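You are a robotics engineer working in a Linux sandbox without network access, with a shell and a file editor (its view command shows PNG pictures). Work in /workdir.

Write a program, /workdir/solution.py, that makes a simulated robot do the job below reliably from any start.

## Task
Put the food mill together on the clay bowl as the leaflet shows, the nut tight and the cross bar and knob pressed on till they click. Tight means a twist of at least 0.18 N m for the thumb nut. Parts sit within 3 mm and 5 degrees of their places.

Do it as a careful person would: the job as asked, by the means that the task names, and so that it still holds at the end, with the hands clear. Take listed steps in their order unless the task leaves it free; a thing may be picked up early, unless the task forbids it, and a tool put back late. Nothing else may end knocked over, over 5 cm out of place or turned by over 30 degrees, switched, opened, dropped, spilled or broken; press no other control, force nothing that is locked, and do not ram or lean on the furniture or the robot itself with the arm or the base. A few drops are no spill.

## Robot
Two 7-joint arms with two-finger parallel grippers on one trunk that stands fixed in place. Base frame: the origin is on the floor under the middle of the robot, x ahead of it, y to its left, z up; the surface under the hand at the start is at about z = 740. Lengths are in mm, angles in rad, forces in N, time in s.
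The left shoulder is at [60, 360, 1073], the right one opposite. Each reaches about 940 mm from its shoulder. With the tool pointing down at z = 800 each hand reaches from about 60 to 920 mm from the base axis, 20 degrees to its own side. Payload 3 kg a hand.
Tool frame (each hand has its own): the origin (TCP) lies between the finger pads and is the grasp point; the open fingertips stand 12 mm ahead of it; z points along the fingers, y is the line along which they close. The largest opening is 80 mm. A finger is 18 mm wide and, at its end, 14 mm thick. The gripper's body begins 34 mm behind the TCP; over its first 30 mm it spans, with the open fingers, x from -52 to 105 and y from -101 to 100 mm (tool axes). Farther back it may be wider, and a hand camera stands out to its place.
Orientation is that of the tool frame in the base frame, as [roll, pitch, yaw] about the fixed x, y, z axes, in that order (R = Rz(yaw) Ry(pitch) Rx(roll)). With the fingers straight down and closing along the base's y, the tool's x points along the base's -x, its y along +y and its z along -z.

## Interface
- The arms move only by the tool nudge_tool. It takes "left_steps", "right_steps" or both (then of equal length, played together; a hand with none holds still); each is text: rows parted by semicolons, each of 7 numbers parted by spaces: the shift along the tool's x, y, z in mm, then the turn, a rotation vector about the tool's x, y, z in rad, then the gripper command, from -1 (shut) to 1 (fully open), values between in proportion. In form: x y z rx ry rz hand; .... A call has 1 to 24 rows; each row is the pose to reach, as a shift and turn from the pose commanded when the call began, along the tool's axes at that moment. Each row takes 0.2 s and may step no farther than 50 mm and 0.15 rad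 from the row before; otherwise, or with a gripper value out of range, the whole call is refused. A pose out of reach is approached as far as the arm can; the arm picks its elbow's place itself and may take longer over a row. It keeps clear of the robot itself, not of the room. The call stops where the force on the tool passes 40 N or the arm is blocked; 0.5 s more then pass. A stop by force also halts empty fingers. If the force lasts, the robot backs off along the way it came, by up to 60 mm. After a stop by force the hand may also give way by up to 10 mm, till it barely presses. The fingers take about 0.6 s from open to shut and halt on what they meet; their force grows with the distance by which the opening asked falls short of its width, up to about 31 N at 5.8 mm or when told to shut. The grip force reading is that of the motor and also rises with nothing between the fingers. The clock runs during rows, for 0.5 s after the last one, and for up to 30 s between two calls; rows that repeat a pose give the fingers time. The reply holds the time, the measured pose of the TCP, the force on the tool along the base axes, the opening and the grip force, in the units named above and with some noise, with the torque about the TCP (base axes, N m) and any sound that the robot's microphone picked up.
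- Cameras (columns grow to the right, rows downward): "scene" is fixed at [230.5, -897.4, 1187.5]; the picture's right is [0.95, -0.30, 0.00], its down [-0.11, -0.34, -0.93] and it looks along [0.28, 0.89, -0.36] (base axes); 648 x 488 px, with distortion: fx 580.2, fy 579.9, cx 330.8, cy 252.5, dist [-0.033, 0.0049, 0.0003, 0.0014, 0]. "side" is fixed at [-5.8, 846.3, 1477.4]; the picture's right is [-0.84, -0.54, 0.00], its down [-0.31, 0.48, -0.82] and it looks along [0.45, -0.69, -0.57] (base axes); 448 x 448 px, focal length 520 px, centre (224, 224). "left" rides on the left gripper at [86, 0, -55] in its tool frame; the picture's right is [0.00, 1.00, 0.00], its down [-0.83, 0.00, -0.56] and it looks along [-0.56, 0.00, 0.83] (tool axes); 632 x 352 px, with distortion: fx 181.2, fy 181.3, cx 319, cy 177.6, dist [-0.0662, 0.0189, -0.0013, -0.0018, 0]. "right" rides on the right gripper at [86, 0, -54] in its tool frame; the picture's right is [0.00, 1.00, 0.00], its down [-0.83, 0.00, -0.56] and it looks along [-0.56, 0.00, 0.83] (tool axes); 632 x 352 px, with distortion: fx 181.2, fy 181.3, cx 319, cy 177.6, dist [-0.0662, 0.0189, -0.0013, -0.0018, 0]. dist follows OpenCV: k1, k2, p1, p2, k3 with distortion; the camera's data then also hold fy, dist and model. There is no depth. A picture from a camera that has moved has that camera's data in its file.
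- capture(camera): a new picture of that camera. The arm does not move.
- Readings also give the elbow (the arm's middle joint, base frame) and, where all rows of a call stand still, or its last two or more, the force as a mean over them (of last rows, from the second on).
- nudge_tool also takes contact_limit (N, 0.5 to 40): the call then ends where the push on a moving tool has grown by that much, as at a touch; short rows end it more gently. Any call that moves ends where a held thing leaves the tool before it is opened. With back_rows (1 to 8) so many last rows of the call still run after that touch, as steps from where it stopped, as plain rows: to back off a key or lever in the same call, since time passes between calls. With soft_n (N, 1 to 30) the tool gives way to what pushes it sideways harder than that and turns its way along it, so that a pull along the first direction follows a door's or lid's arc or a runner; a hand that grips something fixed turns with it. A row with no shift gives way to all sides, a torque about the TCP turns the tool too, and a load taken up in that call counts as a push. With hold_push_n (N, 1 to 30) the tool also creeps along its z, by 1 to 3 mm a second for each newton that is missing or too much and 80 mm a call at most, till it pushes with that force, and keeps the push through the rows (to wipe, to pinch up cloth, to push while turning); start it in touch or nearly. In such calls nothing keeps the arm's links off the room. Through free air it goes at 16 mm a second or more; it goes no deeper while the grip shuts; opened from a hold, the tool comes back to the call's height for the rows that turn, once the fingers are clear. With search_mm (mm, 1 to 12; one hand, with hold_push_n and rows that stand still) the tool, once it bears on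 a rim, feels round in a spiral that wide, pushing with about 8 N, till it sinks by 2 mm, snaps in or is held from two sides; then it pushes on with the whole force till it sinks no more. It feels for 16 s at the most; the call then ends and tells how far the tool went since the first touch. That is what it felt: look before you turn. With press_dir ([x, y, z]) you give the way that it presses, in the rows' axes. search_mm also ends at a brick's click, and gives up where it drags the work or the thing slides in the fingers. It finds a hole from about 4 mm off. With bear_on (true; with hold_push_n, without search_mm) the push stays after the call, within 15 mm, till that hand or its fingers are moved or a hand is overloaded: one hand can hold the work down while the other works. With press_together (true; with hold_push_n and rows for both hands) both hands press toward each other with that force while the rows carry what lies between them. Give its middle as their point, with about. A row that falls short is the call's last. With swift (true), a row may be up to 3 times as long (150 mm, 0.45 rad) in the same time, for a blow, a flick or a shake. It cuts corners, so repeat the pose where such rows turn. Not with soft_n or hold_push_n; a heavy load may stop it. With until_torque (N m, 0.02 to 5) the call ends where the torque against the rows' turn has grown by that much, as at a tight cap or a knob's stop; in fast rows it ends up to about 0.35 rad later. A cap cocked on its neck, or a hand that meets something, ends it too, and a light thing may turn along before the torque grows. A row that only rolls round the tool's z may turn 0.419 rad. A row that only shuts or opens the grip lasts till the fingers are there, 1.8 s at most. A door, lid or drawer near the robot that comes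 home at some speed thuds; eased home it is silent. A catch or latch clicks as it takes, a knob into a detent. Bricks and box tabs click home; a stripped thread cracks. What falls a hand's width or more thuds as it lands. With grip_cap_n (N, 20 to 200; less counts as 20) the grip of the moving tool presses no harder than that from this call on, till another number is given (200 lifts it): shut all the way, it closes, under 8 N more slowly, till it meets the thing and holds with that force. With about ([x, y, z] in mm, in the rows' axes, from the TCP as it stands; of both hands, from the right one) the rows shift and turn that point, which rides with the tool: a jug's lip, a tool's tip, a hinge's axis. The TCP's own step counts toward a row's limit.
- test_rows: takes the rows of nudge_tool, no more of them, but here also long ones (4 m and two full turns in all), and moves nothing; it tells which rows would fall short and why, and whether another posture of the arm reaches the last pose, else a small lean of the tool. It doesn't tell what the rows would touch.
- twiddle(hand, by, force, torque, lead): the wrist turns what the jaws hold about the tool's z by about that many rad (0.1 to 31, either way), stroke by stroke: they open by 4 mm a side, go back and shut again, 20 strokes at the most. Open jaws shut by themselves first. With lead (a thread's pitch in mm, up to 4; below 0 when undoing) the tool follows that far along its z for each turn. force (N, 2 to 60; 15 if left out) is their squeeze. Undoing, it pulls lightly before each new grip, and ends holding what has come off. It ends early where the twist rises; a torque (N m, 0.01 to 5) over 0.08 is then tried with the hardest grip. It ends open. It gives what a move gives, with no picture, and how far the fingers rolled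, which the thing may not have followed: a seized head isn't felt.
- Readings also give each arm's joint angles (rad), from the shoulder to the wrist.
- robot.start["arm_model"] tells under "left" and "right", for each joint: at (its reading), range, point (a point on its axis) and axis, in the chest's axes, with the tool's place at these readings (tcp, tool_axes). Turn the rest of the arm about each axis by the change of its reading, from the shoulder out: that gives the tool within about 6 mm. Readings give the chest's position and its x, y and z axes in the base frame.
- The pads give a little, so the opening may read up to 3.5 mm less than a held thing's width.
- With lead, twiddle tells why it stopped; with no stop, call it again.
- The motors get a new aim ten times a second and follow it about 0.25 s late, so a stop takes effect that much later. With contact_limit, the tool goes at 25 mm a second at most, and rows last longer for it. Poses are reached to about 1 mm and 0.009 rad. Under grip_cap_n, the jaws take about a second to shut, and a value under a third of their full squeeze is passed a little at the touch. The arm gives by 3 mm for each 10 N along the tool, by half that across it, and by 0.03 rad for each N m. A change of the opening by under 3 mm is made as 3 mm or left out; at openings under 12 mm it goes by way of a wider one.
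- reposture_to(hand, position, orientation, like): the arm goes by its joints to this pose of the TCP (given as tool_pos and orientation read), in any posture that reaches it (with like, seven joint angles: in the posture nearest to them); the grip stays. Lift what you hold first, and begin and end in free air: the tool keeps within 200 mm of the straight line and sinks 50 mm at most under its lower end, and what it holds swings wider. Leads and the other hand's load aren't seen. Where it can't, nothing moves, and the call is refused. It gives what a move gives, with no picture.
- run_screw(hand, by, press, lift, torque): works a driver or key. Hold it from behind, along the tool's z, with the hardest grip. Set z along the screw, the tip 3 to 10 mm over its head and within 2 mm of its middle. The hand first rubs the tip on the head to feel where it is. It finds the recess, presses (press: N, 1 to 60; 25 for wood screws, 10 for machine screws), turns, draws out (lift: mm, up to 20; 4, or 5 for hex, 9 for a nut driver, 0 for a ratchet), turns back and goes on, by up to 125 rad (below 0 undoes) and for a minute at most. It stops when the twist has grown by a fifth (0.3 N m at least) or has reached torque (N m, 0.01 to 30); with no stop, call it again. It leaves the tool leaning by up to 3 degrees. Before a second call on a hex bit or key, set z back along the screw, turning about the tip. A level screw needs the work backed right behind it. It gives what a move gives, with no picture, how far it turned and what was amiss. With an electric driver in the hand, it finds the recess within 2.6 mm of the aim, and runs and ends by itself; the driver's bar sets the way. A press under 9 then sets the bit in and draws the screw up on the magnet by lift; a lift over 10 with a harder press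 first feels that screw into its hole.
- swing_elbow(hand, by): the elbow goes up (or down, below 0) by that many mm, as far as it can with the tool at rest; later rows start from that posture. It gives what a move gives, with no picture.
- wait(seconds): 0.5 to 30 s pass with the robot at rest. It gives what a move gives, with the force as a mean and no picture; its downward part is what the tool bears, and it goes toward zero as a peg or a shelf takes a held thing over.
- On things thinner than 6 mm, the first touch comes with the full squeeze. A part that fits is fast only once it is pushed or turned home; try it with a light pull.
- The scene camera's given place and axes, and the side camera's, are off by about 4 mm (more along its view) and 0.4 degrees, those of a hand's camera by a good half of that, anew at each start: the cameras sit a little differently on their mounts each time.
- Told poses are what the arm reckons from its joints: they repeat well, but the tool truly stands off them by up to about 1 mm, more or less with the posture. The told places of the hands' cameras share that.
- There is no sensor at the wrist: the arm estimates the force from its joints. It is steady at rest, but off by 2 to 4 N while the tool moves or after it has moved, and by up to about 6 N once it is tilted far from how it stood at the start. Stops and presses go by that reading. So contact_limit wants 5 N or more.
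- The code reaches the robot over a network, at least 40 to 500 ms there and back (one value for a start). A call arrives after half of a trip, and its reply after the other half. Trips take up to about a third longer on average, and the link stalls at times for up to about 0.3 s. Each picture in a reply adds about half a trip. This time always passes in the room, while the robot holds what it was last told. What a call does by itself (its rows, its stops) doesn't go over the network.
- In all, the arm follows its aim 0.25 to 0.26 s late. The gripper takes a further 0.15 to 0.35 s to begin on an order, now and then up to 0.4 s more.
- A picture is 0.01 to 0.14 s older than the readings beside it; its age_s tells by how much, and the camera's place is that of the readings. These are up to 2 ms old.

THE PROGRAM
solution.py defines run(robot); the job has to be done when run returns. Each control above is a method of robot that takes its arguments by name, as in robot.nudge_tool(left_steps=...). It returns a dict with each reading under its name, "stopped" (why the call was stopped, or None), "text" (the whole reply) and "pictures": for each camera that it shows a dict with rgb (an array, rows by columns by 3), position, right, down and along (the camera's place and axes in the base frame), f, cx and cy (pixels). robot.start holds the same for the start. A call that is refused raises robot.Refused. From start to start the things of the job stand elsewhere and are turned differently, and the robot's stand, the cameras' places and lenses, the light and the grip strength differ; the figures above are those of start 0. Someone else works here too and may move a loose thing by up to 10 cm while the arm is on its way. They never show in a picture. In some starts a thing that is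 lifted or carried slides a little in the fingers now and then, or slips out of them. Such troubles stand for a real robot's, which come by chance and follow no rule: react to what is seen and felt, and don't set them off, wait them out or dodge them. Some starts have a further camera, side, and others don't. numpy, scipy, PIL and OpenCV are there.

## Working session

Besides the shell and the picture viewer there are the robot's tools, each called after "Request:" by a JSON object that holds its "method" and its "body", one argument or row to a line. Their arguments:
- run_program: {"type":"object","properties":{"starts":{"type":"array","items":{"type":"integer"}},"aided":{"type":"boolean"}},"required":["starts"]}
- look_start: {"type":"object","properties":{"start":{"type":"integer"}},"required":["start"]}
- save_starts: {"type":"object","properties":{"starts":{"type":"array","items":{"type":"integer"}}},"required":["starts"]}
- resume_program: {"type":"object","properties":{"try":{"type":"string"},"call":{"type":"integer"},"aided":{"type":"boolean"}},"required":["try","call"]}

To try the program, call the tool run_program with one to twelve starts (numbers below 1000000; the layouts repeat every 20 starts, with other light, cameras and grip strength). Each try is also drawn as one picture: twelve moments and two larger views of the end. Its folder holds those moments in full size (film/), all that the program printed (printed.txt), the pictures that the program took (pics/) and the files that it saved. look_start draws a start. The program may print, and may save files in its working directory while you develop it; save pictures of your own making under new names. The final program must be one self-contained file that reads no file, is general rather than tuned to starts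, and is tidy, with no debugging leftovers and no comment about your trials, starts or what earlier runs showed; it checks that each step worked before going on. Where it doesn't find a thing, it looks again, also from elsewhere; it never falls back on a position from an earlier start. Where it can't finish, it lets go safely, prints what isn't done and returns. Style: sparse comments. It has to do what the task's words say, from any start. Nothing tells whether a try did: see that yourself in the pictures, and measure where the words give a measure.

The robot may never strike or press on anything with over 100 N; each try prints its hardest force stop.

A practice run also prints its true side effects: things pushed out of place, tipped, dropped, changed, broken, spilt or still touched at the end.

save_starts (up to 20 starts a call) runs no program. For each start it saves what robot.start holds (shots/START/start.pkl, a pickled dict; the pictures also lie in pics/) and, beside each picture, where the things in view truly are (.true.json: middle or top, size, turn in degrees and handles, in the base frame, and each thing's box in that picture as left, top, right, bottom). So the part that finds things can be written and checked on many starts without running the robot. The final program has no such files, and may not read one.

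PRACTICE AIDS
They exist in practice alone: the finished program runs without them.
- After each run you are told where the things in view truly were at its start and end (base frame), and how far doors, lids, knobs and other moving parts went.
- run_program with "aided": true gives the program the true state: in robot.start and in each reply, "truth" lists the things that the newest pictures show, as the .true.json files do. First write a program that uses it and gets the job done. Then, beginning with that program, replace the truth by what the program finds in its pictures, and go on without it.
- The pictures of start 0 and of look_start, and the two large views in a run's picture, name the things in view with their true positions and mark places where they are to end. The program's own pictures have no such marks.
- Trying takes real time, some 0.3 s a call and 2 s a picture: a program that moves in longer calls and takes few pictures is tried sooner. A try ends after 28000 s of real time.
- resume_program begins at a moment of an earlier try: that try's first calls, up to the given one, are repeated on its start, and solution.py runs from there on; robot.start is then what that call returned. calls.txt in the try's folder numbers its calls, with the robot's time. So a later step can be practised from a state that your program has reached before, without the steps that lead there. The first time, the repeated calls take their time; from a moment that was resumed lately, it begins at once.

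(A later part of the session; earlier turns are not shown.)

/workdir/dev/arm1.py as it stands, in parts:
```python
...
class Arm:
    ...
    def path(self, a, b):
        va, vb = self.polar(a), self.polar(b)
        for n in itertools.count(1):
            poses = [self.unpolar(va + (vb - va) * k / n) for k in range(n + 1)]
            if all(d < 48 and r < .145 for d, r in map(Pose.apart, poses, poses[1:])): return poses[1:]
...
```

```bash
cd /workdir && grep -v '^      \.' runs/030_start26/log.txt | grep -v ' stroke ' | cut -c1-200
```

```text
  36.1 #21 search bowl 0.97 (638.0 16.1 738.8 y-0.0 t-0.4,-0.3)  TRUE(638.0 16.0 740 y-89 t0)
  36.1 #21 search hopper 0.86 (639.4 305.1 739.0 y-151.1 t0.3,-0.1)  TRUE(641.6 304.8 740 y-151 t0)
  36.1 #21 search board 0.97 (501.0 -238.9 738.5 y-85.2 t0.1,-0.1)  TRUE(503.0 -238.0 740 y-85 t0)
  36.1 #21 search leaflet 1.06 (947.6 -334.4 739.0 y-87.2 t-0.0,-0.0)  TRUE(948.0 -333.0 740 y-87 t0)
  36.1 #21 search bar 0.95 (539.2 -215.0 754.0 y95.2 t0.4,-0.1)  TRUE(541.0 -214.0 755 y-85 t0)
  36.1 #21 search sieve 0.74 (464.4 50.1 738.7 y-0.0 t0.1,0.0)  TRUE(466.0 51.0 740 y180 t0)
  36.1 #21 search paddle 0.67 (867.5 26.2 737.6 y152.7 t-0.1,-0.1)  TRUE(868.0 27.0 740 y151 t0)
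  36.1 #21 search knob 1.19 (675.6 -435.4 738.0 y-0.0 t-0.1,-0.0)  TRUE(677.0 -433.0 740 y36 t0)
  36.1 #21 search nut 0.87 (796.0 -390.6 737.6 y0.0 t-0.1,-0.0)  TRUE(797.0 -389.0 740 y-118 t0)
  36.1 #21 search crank 0.93 (655.2 -123.9 738.7 y-22.8 t-0.1,-2.5)  TRUE(656.0 -122.8 740 y-23 t0)
  36.1 #21 search spring 0.85 (682.2 -313.9 740.0 y0.0 t0.0,0.0)  TRUE(683.0 -313.0 740 y-28 t0)
  36.1 #21 yaws [[20.70 300] [21.20 285] [29.70 75] [30.20 120]] 
  36.1 #22 options hopper [[3.00 left] [3.00 left]] 
  82.7 #31 search hopper 0.92 (641.7 305.5 739.9 y-150.8 t0.1,0.0)  TRUE(641.6 304.8 740 y-151 t0)
  85.1 #33 grasp hopper (679.9 237.2 796.9 y-150.8 t11.1,-19.7)  TRUE(641.6 304.8 740 y-151 t0)
  99.6 #43 hold hopper (-0.2 -49.4 83.4 y0.0 t0.1,22.6) [0.53 (0.2 -48.1 83.6 y0.1 t-0.0,23.4)] [0.56 (0.8 -47.4 83.6 y1.5 t0.4,23.7)] 
  99.6 #43 search bowl 0.96 (638.1 18.3 740.4 y0.6 t0.4,-0.7)  TRUE(638.0 16.0 740 y-89 t0)
  99.6 #43 seat hopper (638.4 17.7 791.4 y-60.0 t0.0,0.0) (706.1 56.6 848.0 y-59.9 t20.4,11.6)  TRUE(525.2 -48.4 842 y-61 t1)
 109.2 #48 down hopper [0.00 0.00 0.00] 0.33  TRUE(525.2 -48.4 842 y-61 t1)
 114.5 #54 inspect hopper 0.61 1.11 (638.4 17.7 791.4 y-60.0 t0.0,0.0) (638.0 18.8 791.4 y-60.5 t0.2,-0.3)  TRUE(637.8 17.3 791 y-60 t0)
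 114.5 #54 options sieve [[4.70 left] [4.90 right]] 
 120.9 #61 search sieve 1.12 (465.3 51.4 740.3 y0.0 t0.4,-0.2)  TRUE(466.0 51.0 740 y180 t0)
 122.2 #62 grasp sieve (465.4 51.3 757.8 y-30.0 t0.4,-0.2)  TRUE(466.0 51.0 740 y180 t0)
 135.2 #71 hold sieve (-0.3 0.0 17.3 y-30.0 t0.2,-0.0) [0.68 (-0.9 0.1 17.1 y-30.0 t-0.2,-0.0)] [0.66 (-0.8 0.1 17.1 y-30.0 t-0.2,-0.1)] 
 135.2 #71 mill hopper 0.71 (638.4 18.3 791.3 y-60.1 t0.2,-0.2)  TRUE(637.8 17.3 791 y-60 t0)
 135.2 #71 seat sieve (638.4 18.3 794.3 y-60.1 t0.0,0.0) (638.3 19.1 811.4 y-90.1 t-0.0,-0.4)  TRUE(637.0 18.0 890 y119 t0)
 142.3 #76 down sieve [0.00 0.00 0.00] 17.89  TRUE(637.0 18.0 890 y119 t0)
 147.3 #82 mill hopper 0.46 (638.4 18.6 791.4 y-60.3 t0.0,-0.4)  TRUE(637.8 17.3 791 y-60 t0)
 147.3 #82 inspect sieve 0.69 0.65 (638.4 18.6 794.4 y-60.3 t0.0,0.0) (638.6 19.3 794.5 y-60.3 t0.3,-0.1)  TRUE(638.0 18.0 794 y120 t0)
 147.3 #82 options paddle [] 
 147.3 #82 relays paddle [] 
 147.3 #82 TROUBLE there is no way to take the paddle 
 160.6 #85 options paddle [] 
 160.6 #85 relays paddle [] 
 160.6 #85 TROUBLE there is no way to take the paddle 
 201.0 #105 mill hopper 0.47 (637.4 17.8 791.2 y-60.0 t-0.5,-0.2)  TRUE(637.8 17.3 791 y-60 t0)
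 201.0 #105 search board 0.92 (500.9 -238.7 738.2 y-85.2 t0.1,-0.1)  TRUE(503.0 -238.0 740 y-85 t0)
 201.0 #105 search leaflet 0.88 (948.0 -334.8 740.3 y-87.2 t0.0,0.0)  TRUE(948.0 -333.0 740 y-87 t0)
 201.0 #105 search bar 0.91 (538.8 -214.9 753.8 y95.1 t0.4,-0.1)  TRUE(541.0 -214.0 755 y-85 t0)
 201.0 #105 search paddle 0.63 (866.5 26.3 738.1 y152.6 t-0.3,-0.4)  TRUE(868.0 27.0 740 y151 t0)
 201.0 #105 search knob 1.14 (675.3 -435.3 737.8 y0.0 t-0.1,-0.1)  TRUE(677.0 -433.0 740 y36 t0)
 201.0 #105 search nut 0.86 (796.2 -390.6 737.5 y0.0 t-0.1,-0.1)  TRUE(797.0 -389.0 740 y-118 t0)
 201.0 #105 search crank 0.80 (656.1 -122.8 738.0 y-23.9 t-1.9,-3.9)  TRUE(656.0 -122.8 740 y-23 t0)
 201.0 #105 search spring 0.87 (682.3 -313.9 740.0 y-0.0 t0.0,-0.0)  TRUE(683.0 -313.0 740 y-28 t0)
 201.0 #105 options paddle [] 
 201.0 #105 relays paddle [] 
 201.0 #105 TROUBLE there is no way to take the paddle 
 263.8 #125 mill hopper 0.44 (637.5 16.4 790.5 y-59.7 t-0.7,-0.1)  TRUE(637.8 17.3 791 y-60 t0)
 263.8 #125 search board 0.96 (501.3 -238.8 738.2 y-85.2 t0.1,-0.1)  TRUE(503.0 -238.0 740 y-85 t0)
 263.8 #125 search leaflet 0.95 (947.5 -335.2 738.9 y-87.3 t-0.0,-0.1)  TRUE(948.0 -333.0 740 y-87 t0)
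 263.8 #125 search bar 0.91 (538.9 -215.3 753.9 y95.1 t0.7,-0.2)  TRUE(541.0 -214.0 755 y-85 t0)
 263.8 #125 search paddle 0.62 (866.9 25.1 737.1 y151.3 t-0.1,-0.1)  TRUE(868.0 27.0 740 y151 t0)
 263.8 #125 search knob 1.12 (674.9 -435.8 738.0 y0.0 t-0.1,-0.1)  TRUE(677.0 -433.0 740 y36 t0)
 263.8 #125 search nut 0.82 (795.4 -391.3 737.5 y0.0 t-0.1,-0.1)  TRUE(797.0 -389.0 740 y-118 t0)
 263.8 #125 search crank 0.88 (655.7 -123.8 738.1 y-23.3 t-2.8,-6.6)  TRUE(656.0 -122.8 740 y-23 t0)
 263.8 #125 search spring 0.87 (682.4 -314.1 740.0 y-0.0 t0.1,-0.0)  TRUE(683.0 -313.0 740 y-28 t0)
 263.8 #125 options paddle [[13.10 left]] 
 263.8 #125 relays paddle [[15.40 left] [15.50 left]] 
 312.8 #134 search paddle 0.95 (867.9 25.8 739.3 y151.5 t-0.3,0.4)  TRUE(868.0 27.0 740 y151 t0)
 316.4 #137 grasp paddle (867.6 26.2 804.6 y136.6 t-25.4,24.2)  TRUE(868.0 27.0 740 y151 t0)
 333.9 #147 hold paddle (0.4 0.0 65.5 y-15.0 t0.3,-0.0) [0.58 (0.2 0.1 65.0 y-14.6 t0.3,0.1)] [0.56 (0.3 0.2 64.8 y-14.7 t0.8,0.1)] 
 333.9 #147 mill hopper 0.67 (637.7 18.6 791.7 y-60.6 t-0.3,-0.0)  TRUE(637.8 17.3 791 y-60 t0)
 333.9 #147 seat paddle (637.8 19.4 797.7 y-60.6 t0.0,0.0) (637.7 19.5 862.7 y-75.3 t8.9,-33.5)  TRUE(637.0 17.0 891 y-60 t0)
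 343.4 #152 down paddle [0.00 0.00 0.00] -0.40  TRUE(637.0 17.0 891 y-60 t0)
 350.6 #160 mill hopper 0.53 (637.1 18.3 791.4 y-60.9 t-0.0,-0.1)  TRUE(637.8 17.3 791 y-60 t0)
 350.6 #160 inspect paddle 0.63 0.62 (637.3 19.0 797.4 y-60.9 t0.0,0.0) (636.7 19.3 796.8 y-61.0 t0.1,-0.1)  TRUE(638.0 19.0 797 y-61 t0)
 350.6 #160 options spring [[2.90 right] [2.90 right]] 
 363.9 #168 search spring 0.97 (682.6 -313.3 740.0 y0.0 t0.0,0.0)  TRUE(683.0 -313.0 740 y-28 t0)
 367.3 #171 grasp spring (684.3 -312.6 762.0 y-0.0 t-0.0,0.0)  TRUE(683.0 -313.0 740 y-28 t0)
 380.2 #180 mill hopper 0.53 (637.8 16.7 791.5 y-60.9 t0.2,-0.0)  TRUE(637.8 17.3 791 y-60 t0)
 380.2 #180 refine paddle 0.56 (637.3 18.0 797.3 y-60.8 t0.1,0.0)  TRUE(638.0 19.0 797 y-61 t0)
 380.2 #180 seat spring (637.3 18.0 825.3 y-30.9 t0.0,0.0) (637.6 17.8 847.9 y-30.9 t-0.0,-0.0)  TRUE(635.0 21.0 909 y-65 t1)
 391.1 #186 down spring [0.00 0.00 0.00] 20.38  TRUE(635.0 21.0 909 y-65 t1)
 396.6 #192 mill hopper 0.54 (638.4 17.0 791.1 y-61.2 t-0.1,0.3)  TRUE(637.8 18.3 791 y-60 t0)
 396.6 #192 inspect spring 0.60 0.95 (638.0 18.3 824.9 y-31.2 t0.0,0.0) (637.7 18.6 824.4 y-31.2 t2.0,-0.1)  TRUE(637.0 20.0 825 y-66 t0)
 396.6 #192 options bar [[3.40 right] [3.50 right]] 
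 409.7 #200 search bar 1.13 (540.4 -214.7 754.9 y94.6 t-0.1,-0.0)  TRUE(541.0 -214.0 755 y-85 t0)
 412.2 #202 grasp bar (540.4 -214.7 767.9 y94.6 t-0.1,-0.0)  TRUE(541.0 -214.0 755 y-85 t0)
 425.7 #211 hold bar (0.2 0.0 12.9 y0.0 t-0.2,-0.0) [0.67 (0.3 0.1 16.0 y0.3 t-0.1,0.1)] [0.77 (0.3 0.2 16.8 y0.4 t0.3,1.3)] 
 425.7 #211 mill hopper 0.68 (638.7 16.4 791.9 y-60.8 t-0.1,0.0)  TRUE(637.8 18.3 791 y-60 t0)
 425.7 #211 refine paddle 0.61 (637.6 18.4 797.5 y-60.7 t-0.0,0.0)  TRUE(637.0 19.0 797 y-61 t0)
 425.7 #211 seat bar (638.2 17.4 861.9 y119.2 t0.0,0.0) (637.9 17.5 878.6 y119.6 t-0.9,-1.1)  TRUE(638.0 18.0 905 y-61 t0)
 432.4 #214 down bar [0.00 0.00 0.00] 9.27  TRUE(638.0 18.0 905 y-61 t0)
 435.0 #216 down bar [1.20 0.00 0.00] 9.67  TRUE(638.0 18.0 905 y-61 t0)
 438.4 #218 down bar [0.60 1.04 0.00] 9.07  TRUE(638.0 18.0 905 y-61 t0)
 441.1 #220 down bar [-0.60 1.04 0.00] 9.07  TRUE(638.0 18.0 905 y-61 t0)
 443.8 #222 down bar [-1.20 0.00 0.00] 9.17  TRUE(638.0 18.0 905 y-61 t0)
 446.4 #224 down bar [-0.60 -1.04 0.00] 9.07  TRUE(638.0 18.0 905 y-61 t0)
 449.1 #226 down bar [0.60 -1.04 0.00] 9.07  TRUE(638.0 18.0 905 y-61 t0)
 451.9 #228 down bar [0.00 0.00 0.00] 8.97  TRUE(638.0 18.0 905 y-61 t0)
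 454.6 #230 down bar [2.30 0.00 0.00] 9.07  TRUE(638.0 18.0 905 y-61 t0)
 457.3 #232 down bar [1.63 1.63 0.00] 9.07  TRUE(638.0 18.0 905 y-61 t0)
 460.4 #234 down bar [0.00 2.30 0.00] 0.27  TRUE(638.0 18.0 905 y-61 t0)
 462.8 #235 press 14  (637.9 18.5 878.8 y119.6 t-1.1,-1.2) 
 465.5 #236 press 18  (637.8 18.4 878.8 y119.6 t-1.1,-1.2) 
 468.2 #237 press 22 heard: snap (637.8 18.2 877.6 y119.7 t-1.1,-1.2) 
 472.9 #243 mill hopper 0.41 (638.0 17.7 791.6 y-61.0 t-0.0,-0.1)  TRUE(637.8 19.3 791 y-60 t0)
 472.9 #243 inspect bar 0.54 1.37 (637.4 18.6 861.6 y119.0 t0.0,0.0) (638.2 18.3 859.2 y119.5 t-1.4,-1.0)  TRUE(638.0 19.0 861 y-60 t0)
 472.9 #243 options crank [] 
 472.9 #243 relays crank [[7.00 right] [7.30 right]] 
 487.1 #250 search crank 0.80 (654.7 -121.1 737.7 y-20.6 t2.0,-4.3)  TRUE(656.0 -122.8 740 y-23 t0)
 491.4 #253 grasp crank (719.0 -146.6 755.6 y86.6 t2.0,-4.3)  TRUE(656.0 -122.8 740 y-23 t0)
 493.8 #254 TROUBLE something is in the way to the crank 
 502.3 #257 options crank [] 
 502.3 #257 relays crank [[8.70 right] [9.10 right]] 
 520.5 #265 search crank 0.97 (662.3 -124.6 739.8 y-21.8 t0.1,-0.8)  TRUE(662.8 -124.4 740 y-22 t0)
 524.3 #268 grasp crank (725.5 -150.2 761.4 y85.4 t0.1,-0.8)  TRUE(662.8 -124.4 740 y-22 t0)
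 538.0 #274 hold crank (-19.5 65.0 21.7 y107.2 t0.2,-0.0) [0.12 (-19.6 65.0 21.6 y107.2 t0.5,-0.1)] [0.68 (-16.1 66.2 25.8 y105.8 t6.3,-1.2)] 
 545.5 #278 options crank [[2.50 left] [2.80 left]] 
 567.0 #288 search crank 0.93 (507.8 281.8 739.9 y-118.5 t0.3,-0.6)  TRUE(506.8 281.8 740 y-118 t0)
 570.4 #291 grasp crank (495.4 258.8 753.3 y-118.5 t0.3,-0.6)  TRUE(506.8 281.8 740 y-118 t0)
 583.4 #300 hold crank (26.8 0.0 13.4 y0.0 t0.2,-0.0) [0.58 (26.7 0.1 12.9 y0.2 t0.3,0.1)] [0.61 (23.6 -0.0 15.1 y0.1 t-4.5,0.2)] 
 583.4 #300 mill hopper 0.58 (637.1 19.9 791.5 y-61.8 t0.2,-0.1)  TRUE(637.8 19.3 791 y-60 t0)
 583.4 #300 refine paddle 0.71 (636.6 20.7 797.6 y-59.8 t0.1,-0.0)  TRUE(638.0 20.0 797 y-60 t0)
 583.4 #300 seat crank (636.8 20.7 871.6 y-59.8 t0.0,0.0) (650.1 -2.3 884.7 y-59.6 t0.0,0.2)  TRUE(635.7 18.5 909 y-61 t1)
 591.6 #305 down crank [0.00 0.00 0.00] -0.37  TRUE(635.7 18.5 909 y-61 t1)
 596.6 #311 mill hopper 0.56 (637.4 20.7 791.0 y-61.0 t0.1,-0.0)  TRUE(637.8 19.3 791 y-60 t0)
 596.6 #311 inspect crank 0.62 0.92 (637.1 21.5 871.1 y-59.0 t0.0,0.0) (636.7 22.1 872.2 y-60.2 t2.4,-1.4)  TRUE(637.1 19.2 869 y-60 t1)
 596.6 #311 options nut [[3.40 right] [3.40 right]] 
 610.0 #319 search nut 1.09 (796.0 -389.7 739.9 y-0.1 t-0.4,-0.0)  TRUE(797.0 -389.0 740 y-118 t0)
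 613.3 #322 grasp nut (795.9 -389.7 753.9 y0.0 t-0.4,-0.0)  TRUE(797.0 -389.0 740 y-118 t0)
 628.1 #332 hold nut (-0.2 0.0 14.3 y0.0 t0.4,-0.0) [0.60 (-0.4 0.1 14.0 y-0.0 t0.5,-0.1)] [0.60 (-0.2 0.1 13.8 y0.0 t0.6,-0.3)] 
 628.1 #332 mill hopper 0.59 (637.6 18.5 791.7 y-61.5 t0.1,0.2)  TRUE(637.8 19.3 791 y-60 t0)
 628.1 #332 refine paddle 0.59 (636.8 19.7 797.7 y-59.8 t0.1,-0.0)  TRUE(637.0 20.0 797 y-60 t0)
 628.1 #332 seat nut (637.0 19.7 885.7 y-31.5 t0.0,0.0) (636.5 19.9 899.7 y-31.5 t-0.1,-0.0)  TRUE(637.0 21.0 916 y-142 t1)
 634.8 #337 down nut [0.00 0.00 0.00] -0.17  TRUE(637.0 21.0 916 y-142 t1)
 640.6 #343 mill hopper 0.60 (637.1 18.4 791.9 y-61.7 t0.2,0.1)  TRUE(636.8 20.3 791 y-60 t0)
 640.6 #343 inspect nut 0.71 1.53 (636.6 19.7 885.9 y-31.7 t0.0,0.0) (636.1 19.6 886.3 y-31.7 t-0.2,-0.3)  TRUE(637.0 20.0 885 y-143 t0)
 926.0 #560 mill hopper 0.59 (636.8 19.0 791.1 y-61.2 t0.3,0.0)  TRUE(638.2 19.6 791 y-61 t0)
 926.0 #560 inspect nut 0.72 1.57 (636.3 20.2 879.0 y-31.2 t0.0,0.0) (638.9 19.1 878.4 y-31.2 t-1.3,-0.5)  TRUE(640.0 19.0 879 y89 t0)
 926.0 #560 options knob [[2.20 right] [2.20 right]] 
 938.8 #568 search knob 1.22 (676.4 -433.9 740.0 y-0.0 t0.2,0.1)  TRUE(677.0 -433.0 740 y36 t0)
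 942.2 #571 grasp knob (676.5 -433.9 768.0 y0.0 t0.2,0.1)  TRUE(677.0 -433.0 740 y36 t0)
 951.2 #575 TROUBLE the knob slipped out of the fingers 
 951.2 #575 SLIP knob (688.8 -238.0 771.9 y-24.6 t-0.1,0.1)  TRUE(677.0 -433.0 740 y36 t0)
 958.4 #582 search knob 1.21 (720.7 -282.8 751.2 y151.4 t26.6,50.1)  TRUE(730.0 -265.0 729 y146 t80)
 958.4 #582 options knob [] 
 958.4 #582 relays knob [] 
 958.4 #582 TROUBLE there is no way to take the knob 
1002.5 #605 mill hopper 0.38 (637.2 18.7 789.4 y-60.3 t-0.3,-0.2)  TRUE(638.2 19.6 791 y-61 t0)
1002.5 #605 search board 1.12 (501.2 -239.1 738.1 y-85.4 t0.2,-0.0)  TRUE(503.0 -238.0 740 y-85 t0)
1002.5 #605 search leaflet 0.88 (948.2 -334.9 739.4 y-87.3 t0.0,-0.1)  TRUE(948.0 -333.0 740 y-87 t0)
1002.5 #605 search knob 1.03 (720.3 -283.4 749.9 y151.8 t26.3,50.3)  TRUE(730.0 -265.0 729 y146 t80)
1002.5 #605 options knob [] 
1002.5 #605 relays knob [] 
1002.5 #605 TROUBLE there is no way to take the knob 
1050.3 #625 mill hopper 0.44 (636.2 18.6 790.1 y-60.3 t-0.1,0.0)  TRUE(638.2 19.6 791 y-61 t0)
1050.3 #625 search board 1.13 (501.8 -239.5 737.1 y-85.3 t0.1,-0.1)  TRUE(503.0 -238.0 740 y-85 t0)
1050.3 #625 search leaflet 0.97 (940.8 -315.7 743.3 y-87.8 t0.1,0.8)  TRUE(948.0 -333.0 740 y-87 t0)
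1050.3 #625 search knob 1.01 (720.4 -284.3 749.4 y151.6 t26.4,50.2)  TRUE(730.0 -265.0 729 y146 t80)
1050.3 #625 options knob [] 
1050.3 #625 relays knob [] 
1050.3 #625 TROUBLE there is no way to take the knob 
1100.0 #645 mill hopper 0.46 (637.6 18.5 790.1 y-60.8 t-0.0,-0.1)  TRUE(638.2 19.6 791 y-61 t0)
1100.0 #645 search board 1.13 (500.6 -239.2 738.4 y-85.3 t0.2,0.0)  TRUE(503.0 -238.0 740 y-85 t0)
1100.0 #645 search leaflet 1.05 (948.1 -334.6 738.3 y-87.2 t0.0,0.0)  TRUE(948.0 -333.0 740 y-87 t0)
1100.0 #645 search knob 1.08 (720.4 -283.5 749.9 y152.8 t25.4,50.7)  TRUE(730.0 -265.0 729 y146 t80)
1100.0 #645 options knob [] 
1100.0 #645 relays knob [] 
1100.0 #645 TROUBLE there is no way to take the knob 
```

```bash
cd /workdir && grep -v '^      \.' runs/030_start24/log.txt | grep -v ' mill hopper' | tail -n +12 | cut -c1-190
```

```text
  42.1 #21 yaws [[8.60 255] [9.20 240] [10.80 225] [11.00 210]] 
  42.1 #22 options hopper [[3.00 left] [3.00 left]] 
  78.3 #29 search hopper 0.96 (771.1 459.2 739.8 y-72.1 t-0.0,-0.2)  TRUE(771.4 459.1 740 y-72 t0)
  82.2 #32 grasp hopper (718.7 401.0 796.6 y-42.2 t-15.2,-16.9)  TRUE(771.4 459.1 740 y-72 t0)
  89.9 #36 TROUBLE the hopper slipped out of the fingers 
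  89.9 #36 SLIP hopper (765.7 406.2 845.0 y-77.9 t-0.3,-0.0)  TRUE(771.4 459.1 740 y-72 t0)
 100.0 #43 search hopper 0.92 (724.7 401.6 740.1 y-51.2 t-0.2,-0.1)  TRUE(725.0 400.7 740 y-51 t0)
 100.0 #43 options hopper [[3.20 left] [3.20 left]] 
 111.8 #51 search hopper 0.82 (724.3 401.7 739.9 y-50.9 t-0.1,-0.1)  TRUE(725.0 400.7 740 y-51 t0)
 116.0 #54 grasp hopper (646.5 409.5 796.8 y-95.9 t-22.5,2.2)  TRUE(725.0 400.7 740 y-51 t0)
 129.9 #63 hold hopper (-0.1 49.4 82.4 y-45.0 t0.1,-22.6) [0.58 (-0.4 48.5 82.4 y-44.8 t0.2,-22.9)] [0.58 (-0.4 48.5 82.4 y-44.8 t0.3,-22.9)] 
 129.9 #63 search bowl 1.04 (688.8 174.3 738.9 y-0.0 t0.0,-0.2)  TRUE(689.0 173.0 740 y-177 t0)
 129.9 #63 seat hopper (688.8 174.1 789.9 y-105.0 t0.0,0.0) (650.6 241.4 846.1 y-149.8 t-11.4,19.8)  TRUE(753.1 63.0 918 y-105 t0)
 141.3 #68 down hopper [0.00 0.00 0.00] 2.24  TRUE(753.1 63.0 918 y-105 t0)
 147.1 #74 inspect hopper 0.70 1.43 (688.8 174.1 789.9 y-105.0 t0.0,0.0) (688.8 173.8 791.1 y-105.0 t-0.2,0.0)  TRUE(689.1 174.0 791 y-105 t0)
 147.1 #74 options sieve [[4.90 left] [5.00 left]] 
 165.3 #83 search sieve 1.08 (497.0 131.0 740.1 y0.0 t-0.0,0.0)  TRUE(497.0 131.0 740 y-60 t0)
 169.1 #86 grasp sieve (497.0 131.0 757.6 y45.0 t-0.0,0.0)  TRUE(497.0 131.0 740 y-60 t0)
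 190.3 #97 hold sieve (-0.1 0.0 17.2 y45.0 t0.1,-0.0) [0.16 (-0.8 -0.3 16.9 y45.0 t1.0,0.0)] [0.69 (0.1 0.1 23.9 y45.0 t-0.0,-0.0)] 
 190.3 #97 seat sieve (688.7 173.6 794.2 y179.8 t0.0,0.0) (688.6 173.6 818.1 y-135.2 t-0.1,-0.1)  TRUE(690.0 174.0 881 y122 t0)
 198.1 #102 down sieve [0.00 0.00 0.00] 17.98  TRUE(690.0 174.0 881 y122 t0)
 203.8 #108 inspect sieve 0.71 0.62 (688.9 173.8 794.2 y179.7 t0.0,0.0) (687.9 173.7 794.3 y179.7 t0.2,0.3)  TRUE(688.0 174.0 794 y122 t0)
 203.8 #108 options paddle [[5.80 right] [5.80 right]] 
 222.8 #117 search paddle 0.91 (658.3 -417.0 740.1 y28.1 t-0.0,-0.2)  TRUE(659.0 -417.0 740 y-152 t0)
 227.1 #120 grasp paddle (658.2 -417.2 804.5 y-17.0 t-10.9,3.2)  TRUE(659.0 -417.0 740 y-152 t0)
 244.1 #130 hold paddle (0.8 0.0 64.7 y-45.0 t0.1,-0.0) [0.54 (0.1 0.1 64.5 y-44.5 t-0.1,-0.1)] [0.53 (0.4 0.1 64.4 y-44.5 t0.0,-0.1)] 
 244.1 #130 seat paddle (686.8 173.6 798.2 y75.4 t0.0,0.0) (687.1 173.5 862.7 y30.9 t-9.6,-5.8)  TRUE(691.0 175.0 888 y-106 t0)
 254.1 #135 down paddle [0.00 0.00 0.00] -0.84  TRUE(691.0 175.0 888 y-106 t0)
 262.7 #143 inspect paddle 0.44 0.47 (687.7 173.5 798.0 y75.1 t0.0,0.0) (688.8 173.2 797.0 y75.4 t-0.1,-0.5)  TRUE(689.0 173.0 797 y-105 t0)
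 262.7 #143 options spring [] 
 262.7 #143 relays spring [[7.10 left] [7.10 left]] 
 288.0 #153 search spring 0.90 (386.4 -76.7 749.7 y-81.9 t-56.7,-8.1)  TRUE(403.0 -75.0 736 y103 t90)
 291.9 #156 grasp spring (395.5 -76.6 755.2 y13.1 t-20.2,-4.7)  TRUE(403.0 -75.0 736 y103 t90)
 314.9 #166 options spring [[2.90 left] [2.90 left]] 
 327.6 #174 search spring 1.01 (405.5 105.1 740.0 y0.0 t0.0,0.0)  TRUE(406.0 105.0 740 y7 t0)
 331.4 #177 grasp spring (406.4 104.7 762.0 y-30.0 t0.0,0.0)  TRUE(406.0 105.0 740 y7 t0)
 345.3 #186 refine paddle 0.65 (688.7 173.4 797.0 y75.5 t0.0,0.0)  TRUE(689.0 173.0 797 y-105 t0)
 345.3 #186 seat spring (688.7 173.4 825.0 y-90.5 t0.0,0.0) (688.7 173.6 847.1 y-90.5 t-0.0,-0.0)  TRUE(688.0 174.0 912 y-54 t0)
 357.1 #192 down spring [0.00 0.00 0.00] 19.54  TRUE(688.0 174.0 912 y-54 t0)
 362.7 #198 inspect spring 0.54 0.87 (688.8 173.5 825.0 y-90.5 t0.0,0.0) (688.1 174.1 824.2 y-90.5 t0.9,0.7)  TRUE(688.0 174.0 825 y-54 t0)
 362.7 #198 options bar [[3.50 left] [3.60 left]] 
 369.9 #205 search bar 1.10 (546.2 -107.4 754.1 y96.2 t-0.0,0.1)  TRUE(546.0 -107.0 755 y-84 t0)
 373.7 #208 grasp bar (546.2 -107.3 762.6 y-83.8 t-0.0,0.1)  TRUE(546.0 -107.0 755 y-84 t0)
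 387.7 #217 hold bar (-0.1 0.0 7.9 y180.0 t0.0,-0.0) [0.59 (-0.4 -0.1 7.7 y179.8 t-0.4,-0.1)] [0.60 (-1.0 -0.3 8.1 y179.9 t-0.0,-1.3)] 
 387.7 #217 refine paddle 0.72 (688.8 173.9 796.9 y75.5 t0.0,0.1)  TRUE(689.0 174.0 797 y-105 t0)
 387.7 #217 seat bar (688.8 173.8 861.1 y74.7 t0.0,0.0) (689.0 174.1 868.7 y-105.4 t-0.2,-0.3)  TRUE(690.0 174.0 908 y-105 t0)
 396.4 #221 down bar [0.00 0.00 0.00] 5.08  TRUE(690.0 174.0 908 y-105 t0)
 398.6 #222 press 14  (689.4 173.5 873.8 y-105.4 t-0.1,0.1) 
 401.2 #223 press 18 heard: snap (689.1 173.6 872.4 y-105.4 t-0.1,0.0) 
 407.6 #229 inspect bar 0.55 1.33 (688.9 173.5 860.9 y74.3 t0.0,0.0) (689.1 173.8 860.4 y74.6 t-1.0,0.4)  TRUE(689.0 173.0 861 y-105 t0)
 407.6 #229 options crank [[4.10 right] [4.20 right]] 
 424.7 #238 search crank 0.91 (660.4 -315.8 740.6 y171.2 t0.1,-0.3)  TRUE(661.3 -316.3 740 y171 t0)
 428.9 #241 grasp crank (634.8 -311.9 755.4 y-8.8 t-11.2,1.4)  TRUE(661.3 -316.3 740 y171 t0)
 434.2 #244 TROUBLE the crank slipped out of the fingers 
 434.2 #244 SLIP crank (660.3 -316.2 760.1 y171.3 t0.2,-0.5)  TRUE(661.3 -316.3 740 y171 t0)
 443.7 #251 search crank 0.97 (660.4 -315.6 740.3 y173.8 t1.2,1.0)  TRUE(661.5 -315.5 740 y174 t0)
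 443.7 #251 options crank [[5.40 right] [5.50 right]] 
 450.0 #258 search crank 0.91 (660.7 -315.5 740.8 y173.7 t0.3,-0.1)  TRUE(661.5 -315.5 740 y174 t0)
 453.9 #260 grasp crank (634.9 -312.7 755.6 y-6.3 t-11.0,1.1)  TRUE(661.5 -315.5 740 y174 t0)
 470.5 #270 hold crank (-25.9 0.0 14.9 y180.0 t-0.2,-0.0) [0.42 (-26.3 0.0 14.5 y-179.8 t-0.6,0.2)] [0.42 (-26.0 0.1 14.1 y-179.8 t-0.7,0.6)] 
 470.5 #270 refine paddle 0.55 (688.8 172.6 797.6 y75.1 t0.1,0.0)  TRUE(689.0 173.0 797 y-105 t0)
 470.5 #270 seat crank (688.9 172.7 871.6 y-104.9 t0.0,0.0) (682.1 147.3 886.3 y75.3 t-3.0,-10.6)  TRUE(689.7 174.6 909 y-105 t1)
 479.0 #275 down crank [0.00 0.00 0.00] 0.26  TRUE(689.7 174.6 909 y-105 t1)
 484.8 #281 inspect crank 0.48 0.75 (688.7 172.7 871.5 y-104.8 t0.0,0.0) (688.3 173.4 872.1 y-104.6 t-0.4,-1.0)  TRUE(688.7 173.6 869 y-105 t1)
 484.8 #281 options nut [[3.80 left] [3.80 left]] 
 509.3 #291 search nut 1.06 (726.9 -76.3 739.9 y0.0 t-0.4,-0.1)  TRUE(727.0 -76.0 740 y-8 t0)
 513.8 #294 grasp nut (726.8 -76.3 754.3 y-0.0 t-11.7,-0.1)  TRUE(727.0 -76.0 740 y-8 t0)
 527.0 #303 hold nut (0.2 0.0 14.2 y0.0 t0.0,-0.0) [0.61 (0.0 0.1 13.9 y0.0 t-0.0,-0.1)] [0.63 (-2.7 0.1 14.9 y-0.0 t-0.8,-0.2)] 
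 527.0 #303 refine paddle 0.47 (689.0 173.5 797.0 y74.4 t0.1,0.1)  TRUE(689.0 173.0 797 y-105 t0)
 527.0 #303 seat nut (689.2 173.6 885.0 y-30.4 t0.0,0.0) (689.2 173.5 898.9 y-30.4 t-9.8,5.7)  TRUE(691.0 173.0 916 y-43 t0)
 534.2 #308 down nut [0.00 0.00 0.00] 0.13  TRUE(691.0 173.0 916 y-43 t0)
 541.6 #314 inspect nut 0.69 1.55 (689.2 173.3 884.8 y-31.0 t0.0,0.0) (689.4 173.8 884.8 y-31.0 t-0.9,0.5)  TRUE(689.0 174.0 885 y-43 t0)
 582.5 #335 stroke 1 [0.01 -0.00] 13.20 
 590.4 #340 stroke 2 [0.02 0.00] 13.20 
 597.7 #345 stroke 3 [-0.00 0.01] 13.20 
 604.5 #350 stroke 4 [0.03 0.01] 13.20 
 611.4 #355 stroke 5 [0.03 0.03] 13.20 
 619.0 #360 stroke 6 [-0.03 -0.03] 13.20 
 625.9 #365 stroke 7 [0.02 0.01] 13.20 
 632.8 #370 stroke 8 [0.02 0.04] 13.20 
 639.8 #375 stroke 9 [0.02 0.04] 13.20 
 650.4 #383 stroke 10 [0.05 0.02] 7.20 
 658.8 #390 stroke 11 [0.05 0.03] 7.20 
 667.2 #397 stroke 12 [0.06 0.04] 7.20 
 676.0 #404 stroke 13 [0.06 0.06] 7.20 
 684.6 #411 stroke 14 [0.04 0.03] 7.20 
 693.5 #418 stroke 15 [-0.05 -0.06] 7.20 
 702.2 #425 stroke 16 [0.05 0.02] 7.20 
 711.0 #432 stroke 17 [-0.01 -0.01] 7.20 
 719.6 #439 stroke 18 [-0.04 -0.02] 7.20 
 728.3 #446 stroke 19 [0.12 0.08] 7.20 
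 736.8 #453 stroke 20 [0.04 0.03] 7.20 
 745.2 #460 stroke 21 [0.02 -0.01] 7.20 
 753.9 #467 stroke 22 [0.11 0.10] 7.20 
 762.4 #474 stroke 23 [0.04 0.07] 7.20 
 771.3 #481 stroke 24 [0.05 0.08] 7.20 
 779.7 #488 stroke 25 [0.05 0.14] 7.20 
 789.4 #495 stroke 26 [0.10 0.14] 7.20 
 799.4 #502 stroke 27 [0.00 -0.03] 7.20 
 808.6 #509 stroke 28 [0.06 0.08] 7.20 
 818.3 #516 stroke 29 [0.14 0.18] 7.00 
 831.9 #528 stroke 30 [-0.01 0.06 0.06 0.10 0.14 0.14 0.15 0.22] 13.00 
 840.5 #535 stroke 31 [0.18 0.20 0.24 0.25] 13.00 
 845.4 #539 stroke 32 [0.34] 13.00 
 851.1 #543 stroke 33 [0.28] 13.00 
 876.6 #554 inspect nut 0.68 1.56 (689.9 170.8 879.1 y-31.0 t0.0,0.0) (690.2 169.7 879.3 y-30.9 t-1.0,0.4)  TRUE(690.0 170.0 879 y-165 t0)
 876.6 #554 options knob [[2.80 right] [2.80 right]] 
 893.6 #562 search knob 0.79 (659.5 -183.0 740.7 y-0.0 t-0.1,0.2)  TRUE(675.0 -239.0 740 y-136 t0)
 898.0 #566 search knob 1.15 (685.3 -277.3 741.2 y0.0 t0.0,-0.0)  TRUE(686.0 -277.0 740 y-137 t0)
 898.0 #566 options knob [[2.80 right] [2.80 right]] 
 909.0 #574 search knob 1.10 (686.3 -276.6 739.6 y0.0 t-0.1,-0.1)  TRUE(686.0 -277.0 740 y-137 t0)
 912.8 #577 grasp knob (686.2 -276.7 767.6 y0.0 t-0.1,-0.1)  TRUE(686.0 -277.0 740 y-137 t0)
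 934.0 #587 hold knob (0.2 0.0 28.1 y0.0 t0.1,-0.0) [0.53 (0.4 0.5 27.8 y0.0 t0.2,0.1)] [0.60 (0.3 1.0 27.7 y0.0 t-0.9,2.3)] 
 934.0 #587 refine crank 0.58 (690.4 170.1 871.0 y-108.1 t0.1,-0.0)  TRUE(690.4 170.1 871 y-108 t0)
 934.0 #587 seat knob (669.3 105.4 879.0 y179.6 t0.0,0.0) (668.6 105.4 906.7 y179.6 t-1.0,-2.3)  TRUE(672.0 105.0 915 y43 t3)
 942.8 #592 down knob [0.00 0.00 0.00] 2.16  TRUE(672.0 105.0 915 y43 t3)
 945.7 #593 press 14 heard: snap (669.8 105.1 908.0 y179.6 t-1.1,-2.6) 
 951.6 #599 inspect knob 0.51 1.06 (669.3 104.9 878.7 y179.4 t0.0,0.0) (669.6 104.6 879.3 y179.4 t0.1,-0.1)  TRUE(670.0 105.0 879 y43 t0)
 979.8 #610 bowl bowl 0.34 (689.0 173.5 740.0 y-0.0 t0.0,-0.2) [-0.75 2.45 -51.07]  TRUE(689.0 173.0 740 y-177 t0)
 985.3 #614 grasp bar (704.8 224.4 874.6 y-105.7 t-0.0,-0.0)  TRUE(690.0 171.0 861 y-106 t0)
 999.2 #626 bowl bowl 0.33 (689.1 173.0 739.9 y-0.0 t0.0,0.0) [0.23 -0.61 -51.06]  TRUE(689.0 173.0 740 y-177 t0)
```

```bash
cd /workdir && python3 - <<'E'
import sys; sys.path[:0]=['tmp']
import cv2,numpy as np,glob
fs=sorted(glob.glob('runs/030_start33/pics/*_left.png'))[-3:]+sorted(glob.glob('runs/030_start26/pics/*_left.png'))[9:12]
print(fs)
ims=[cv2.imread(f) for f in fs]
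cv2.imwrite('tmp/a.png',np.vstack([np.hstack(ims[:3]),np.hstack(ims[3:])]))
E
```

```text
['runs/030_start33/pics/056_left.png', 'runs/030_start33/pics/058_left.png', 'runs/030_start33/pics/060_left.png', 'runs/030_start26/pics/049_left.png', 'runs/030_start26/pics/051_left.png', 'runs/030_start26/pics/054_left.png']
```

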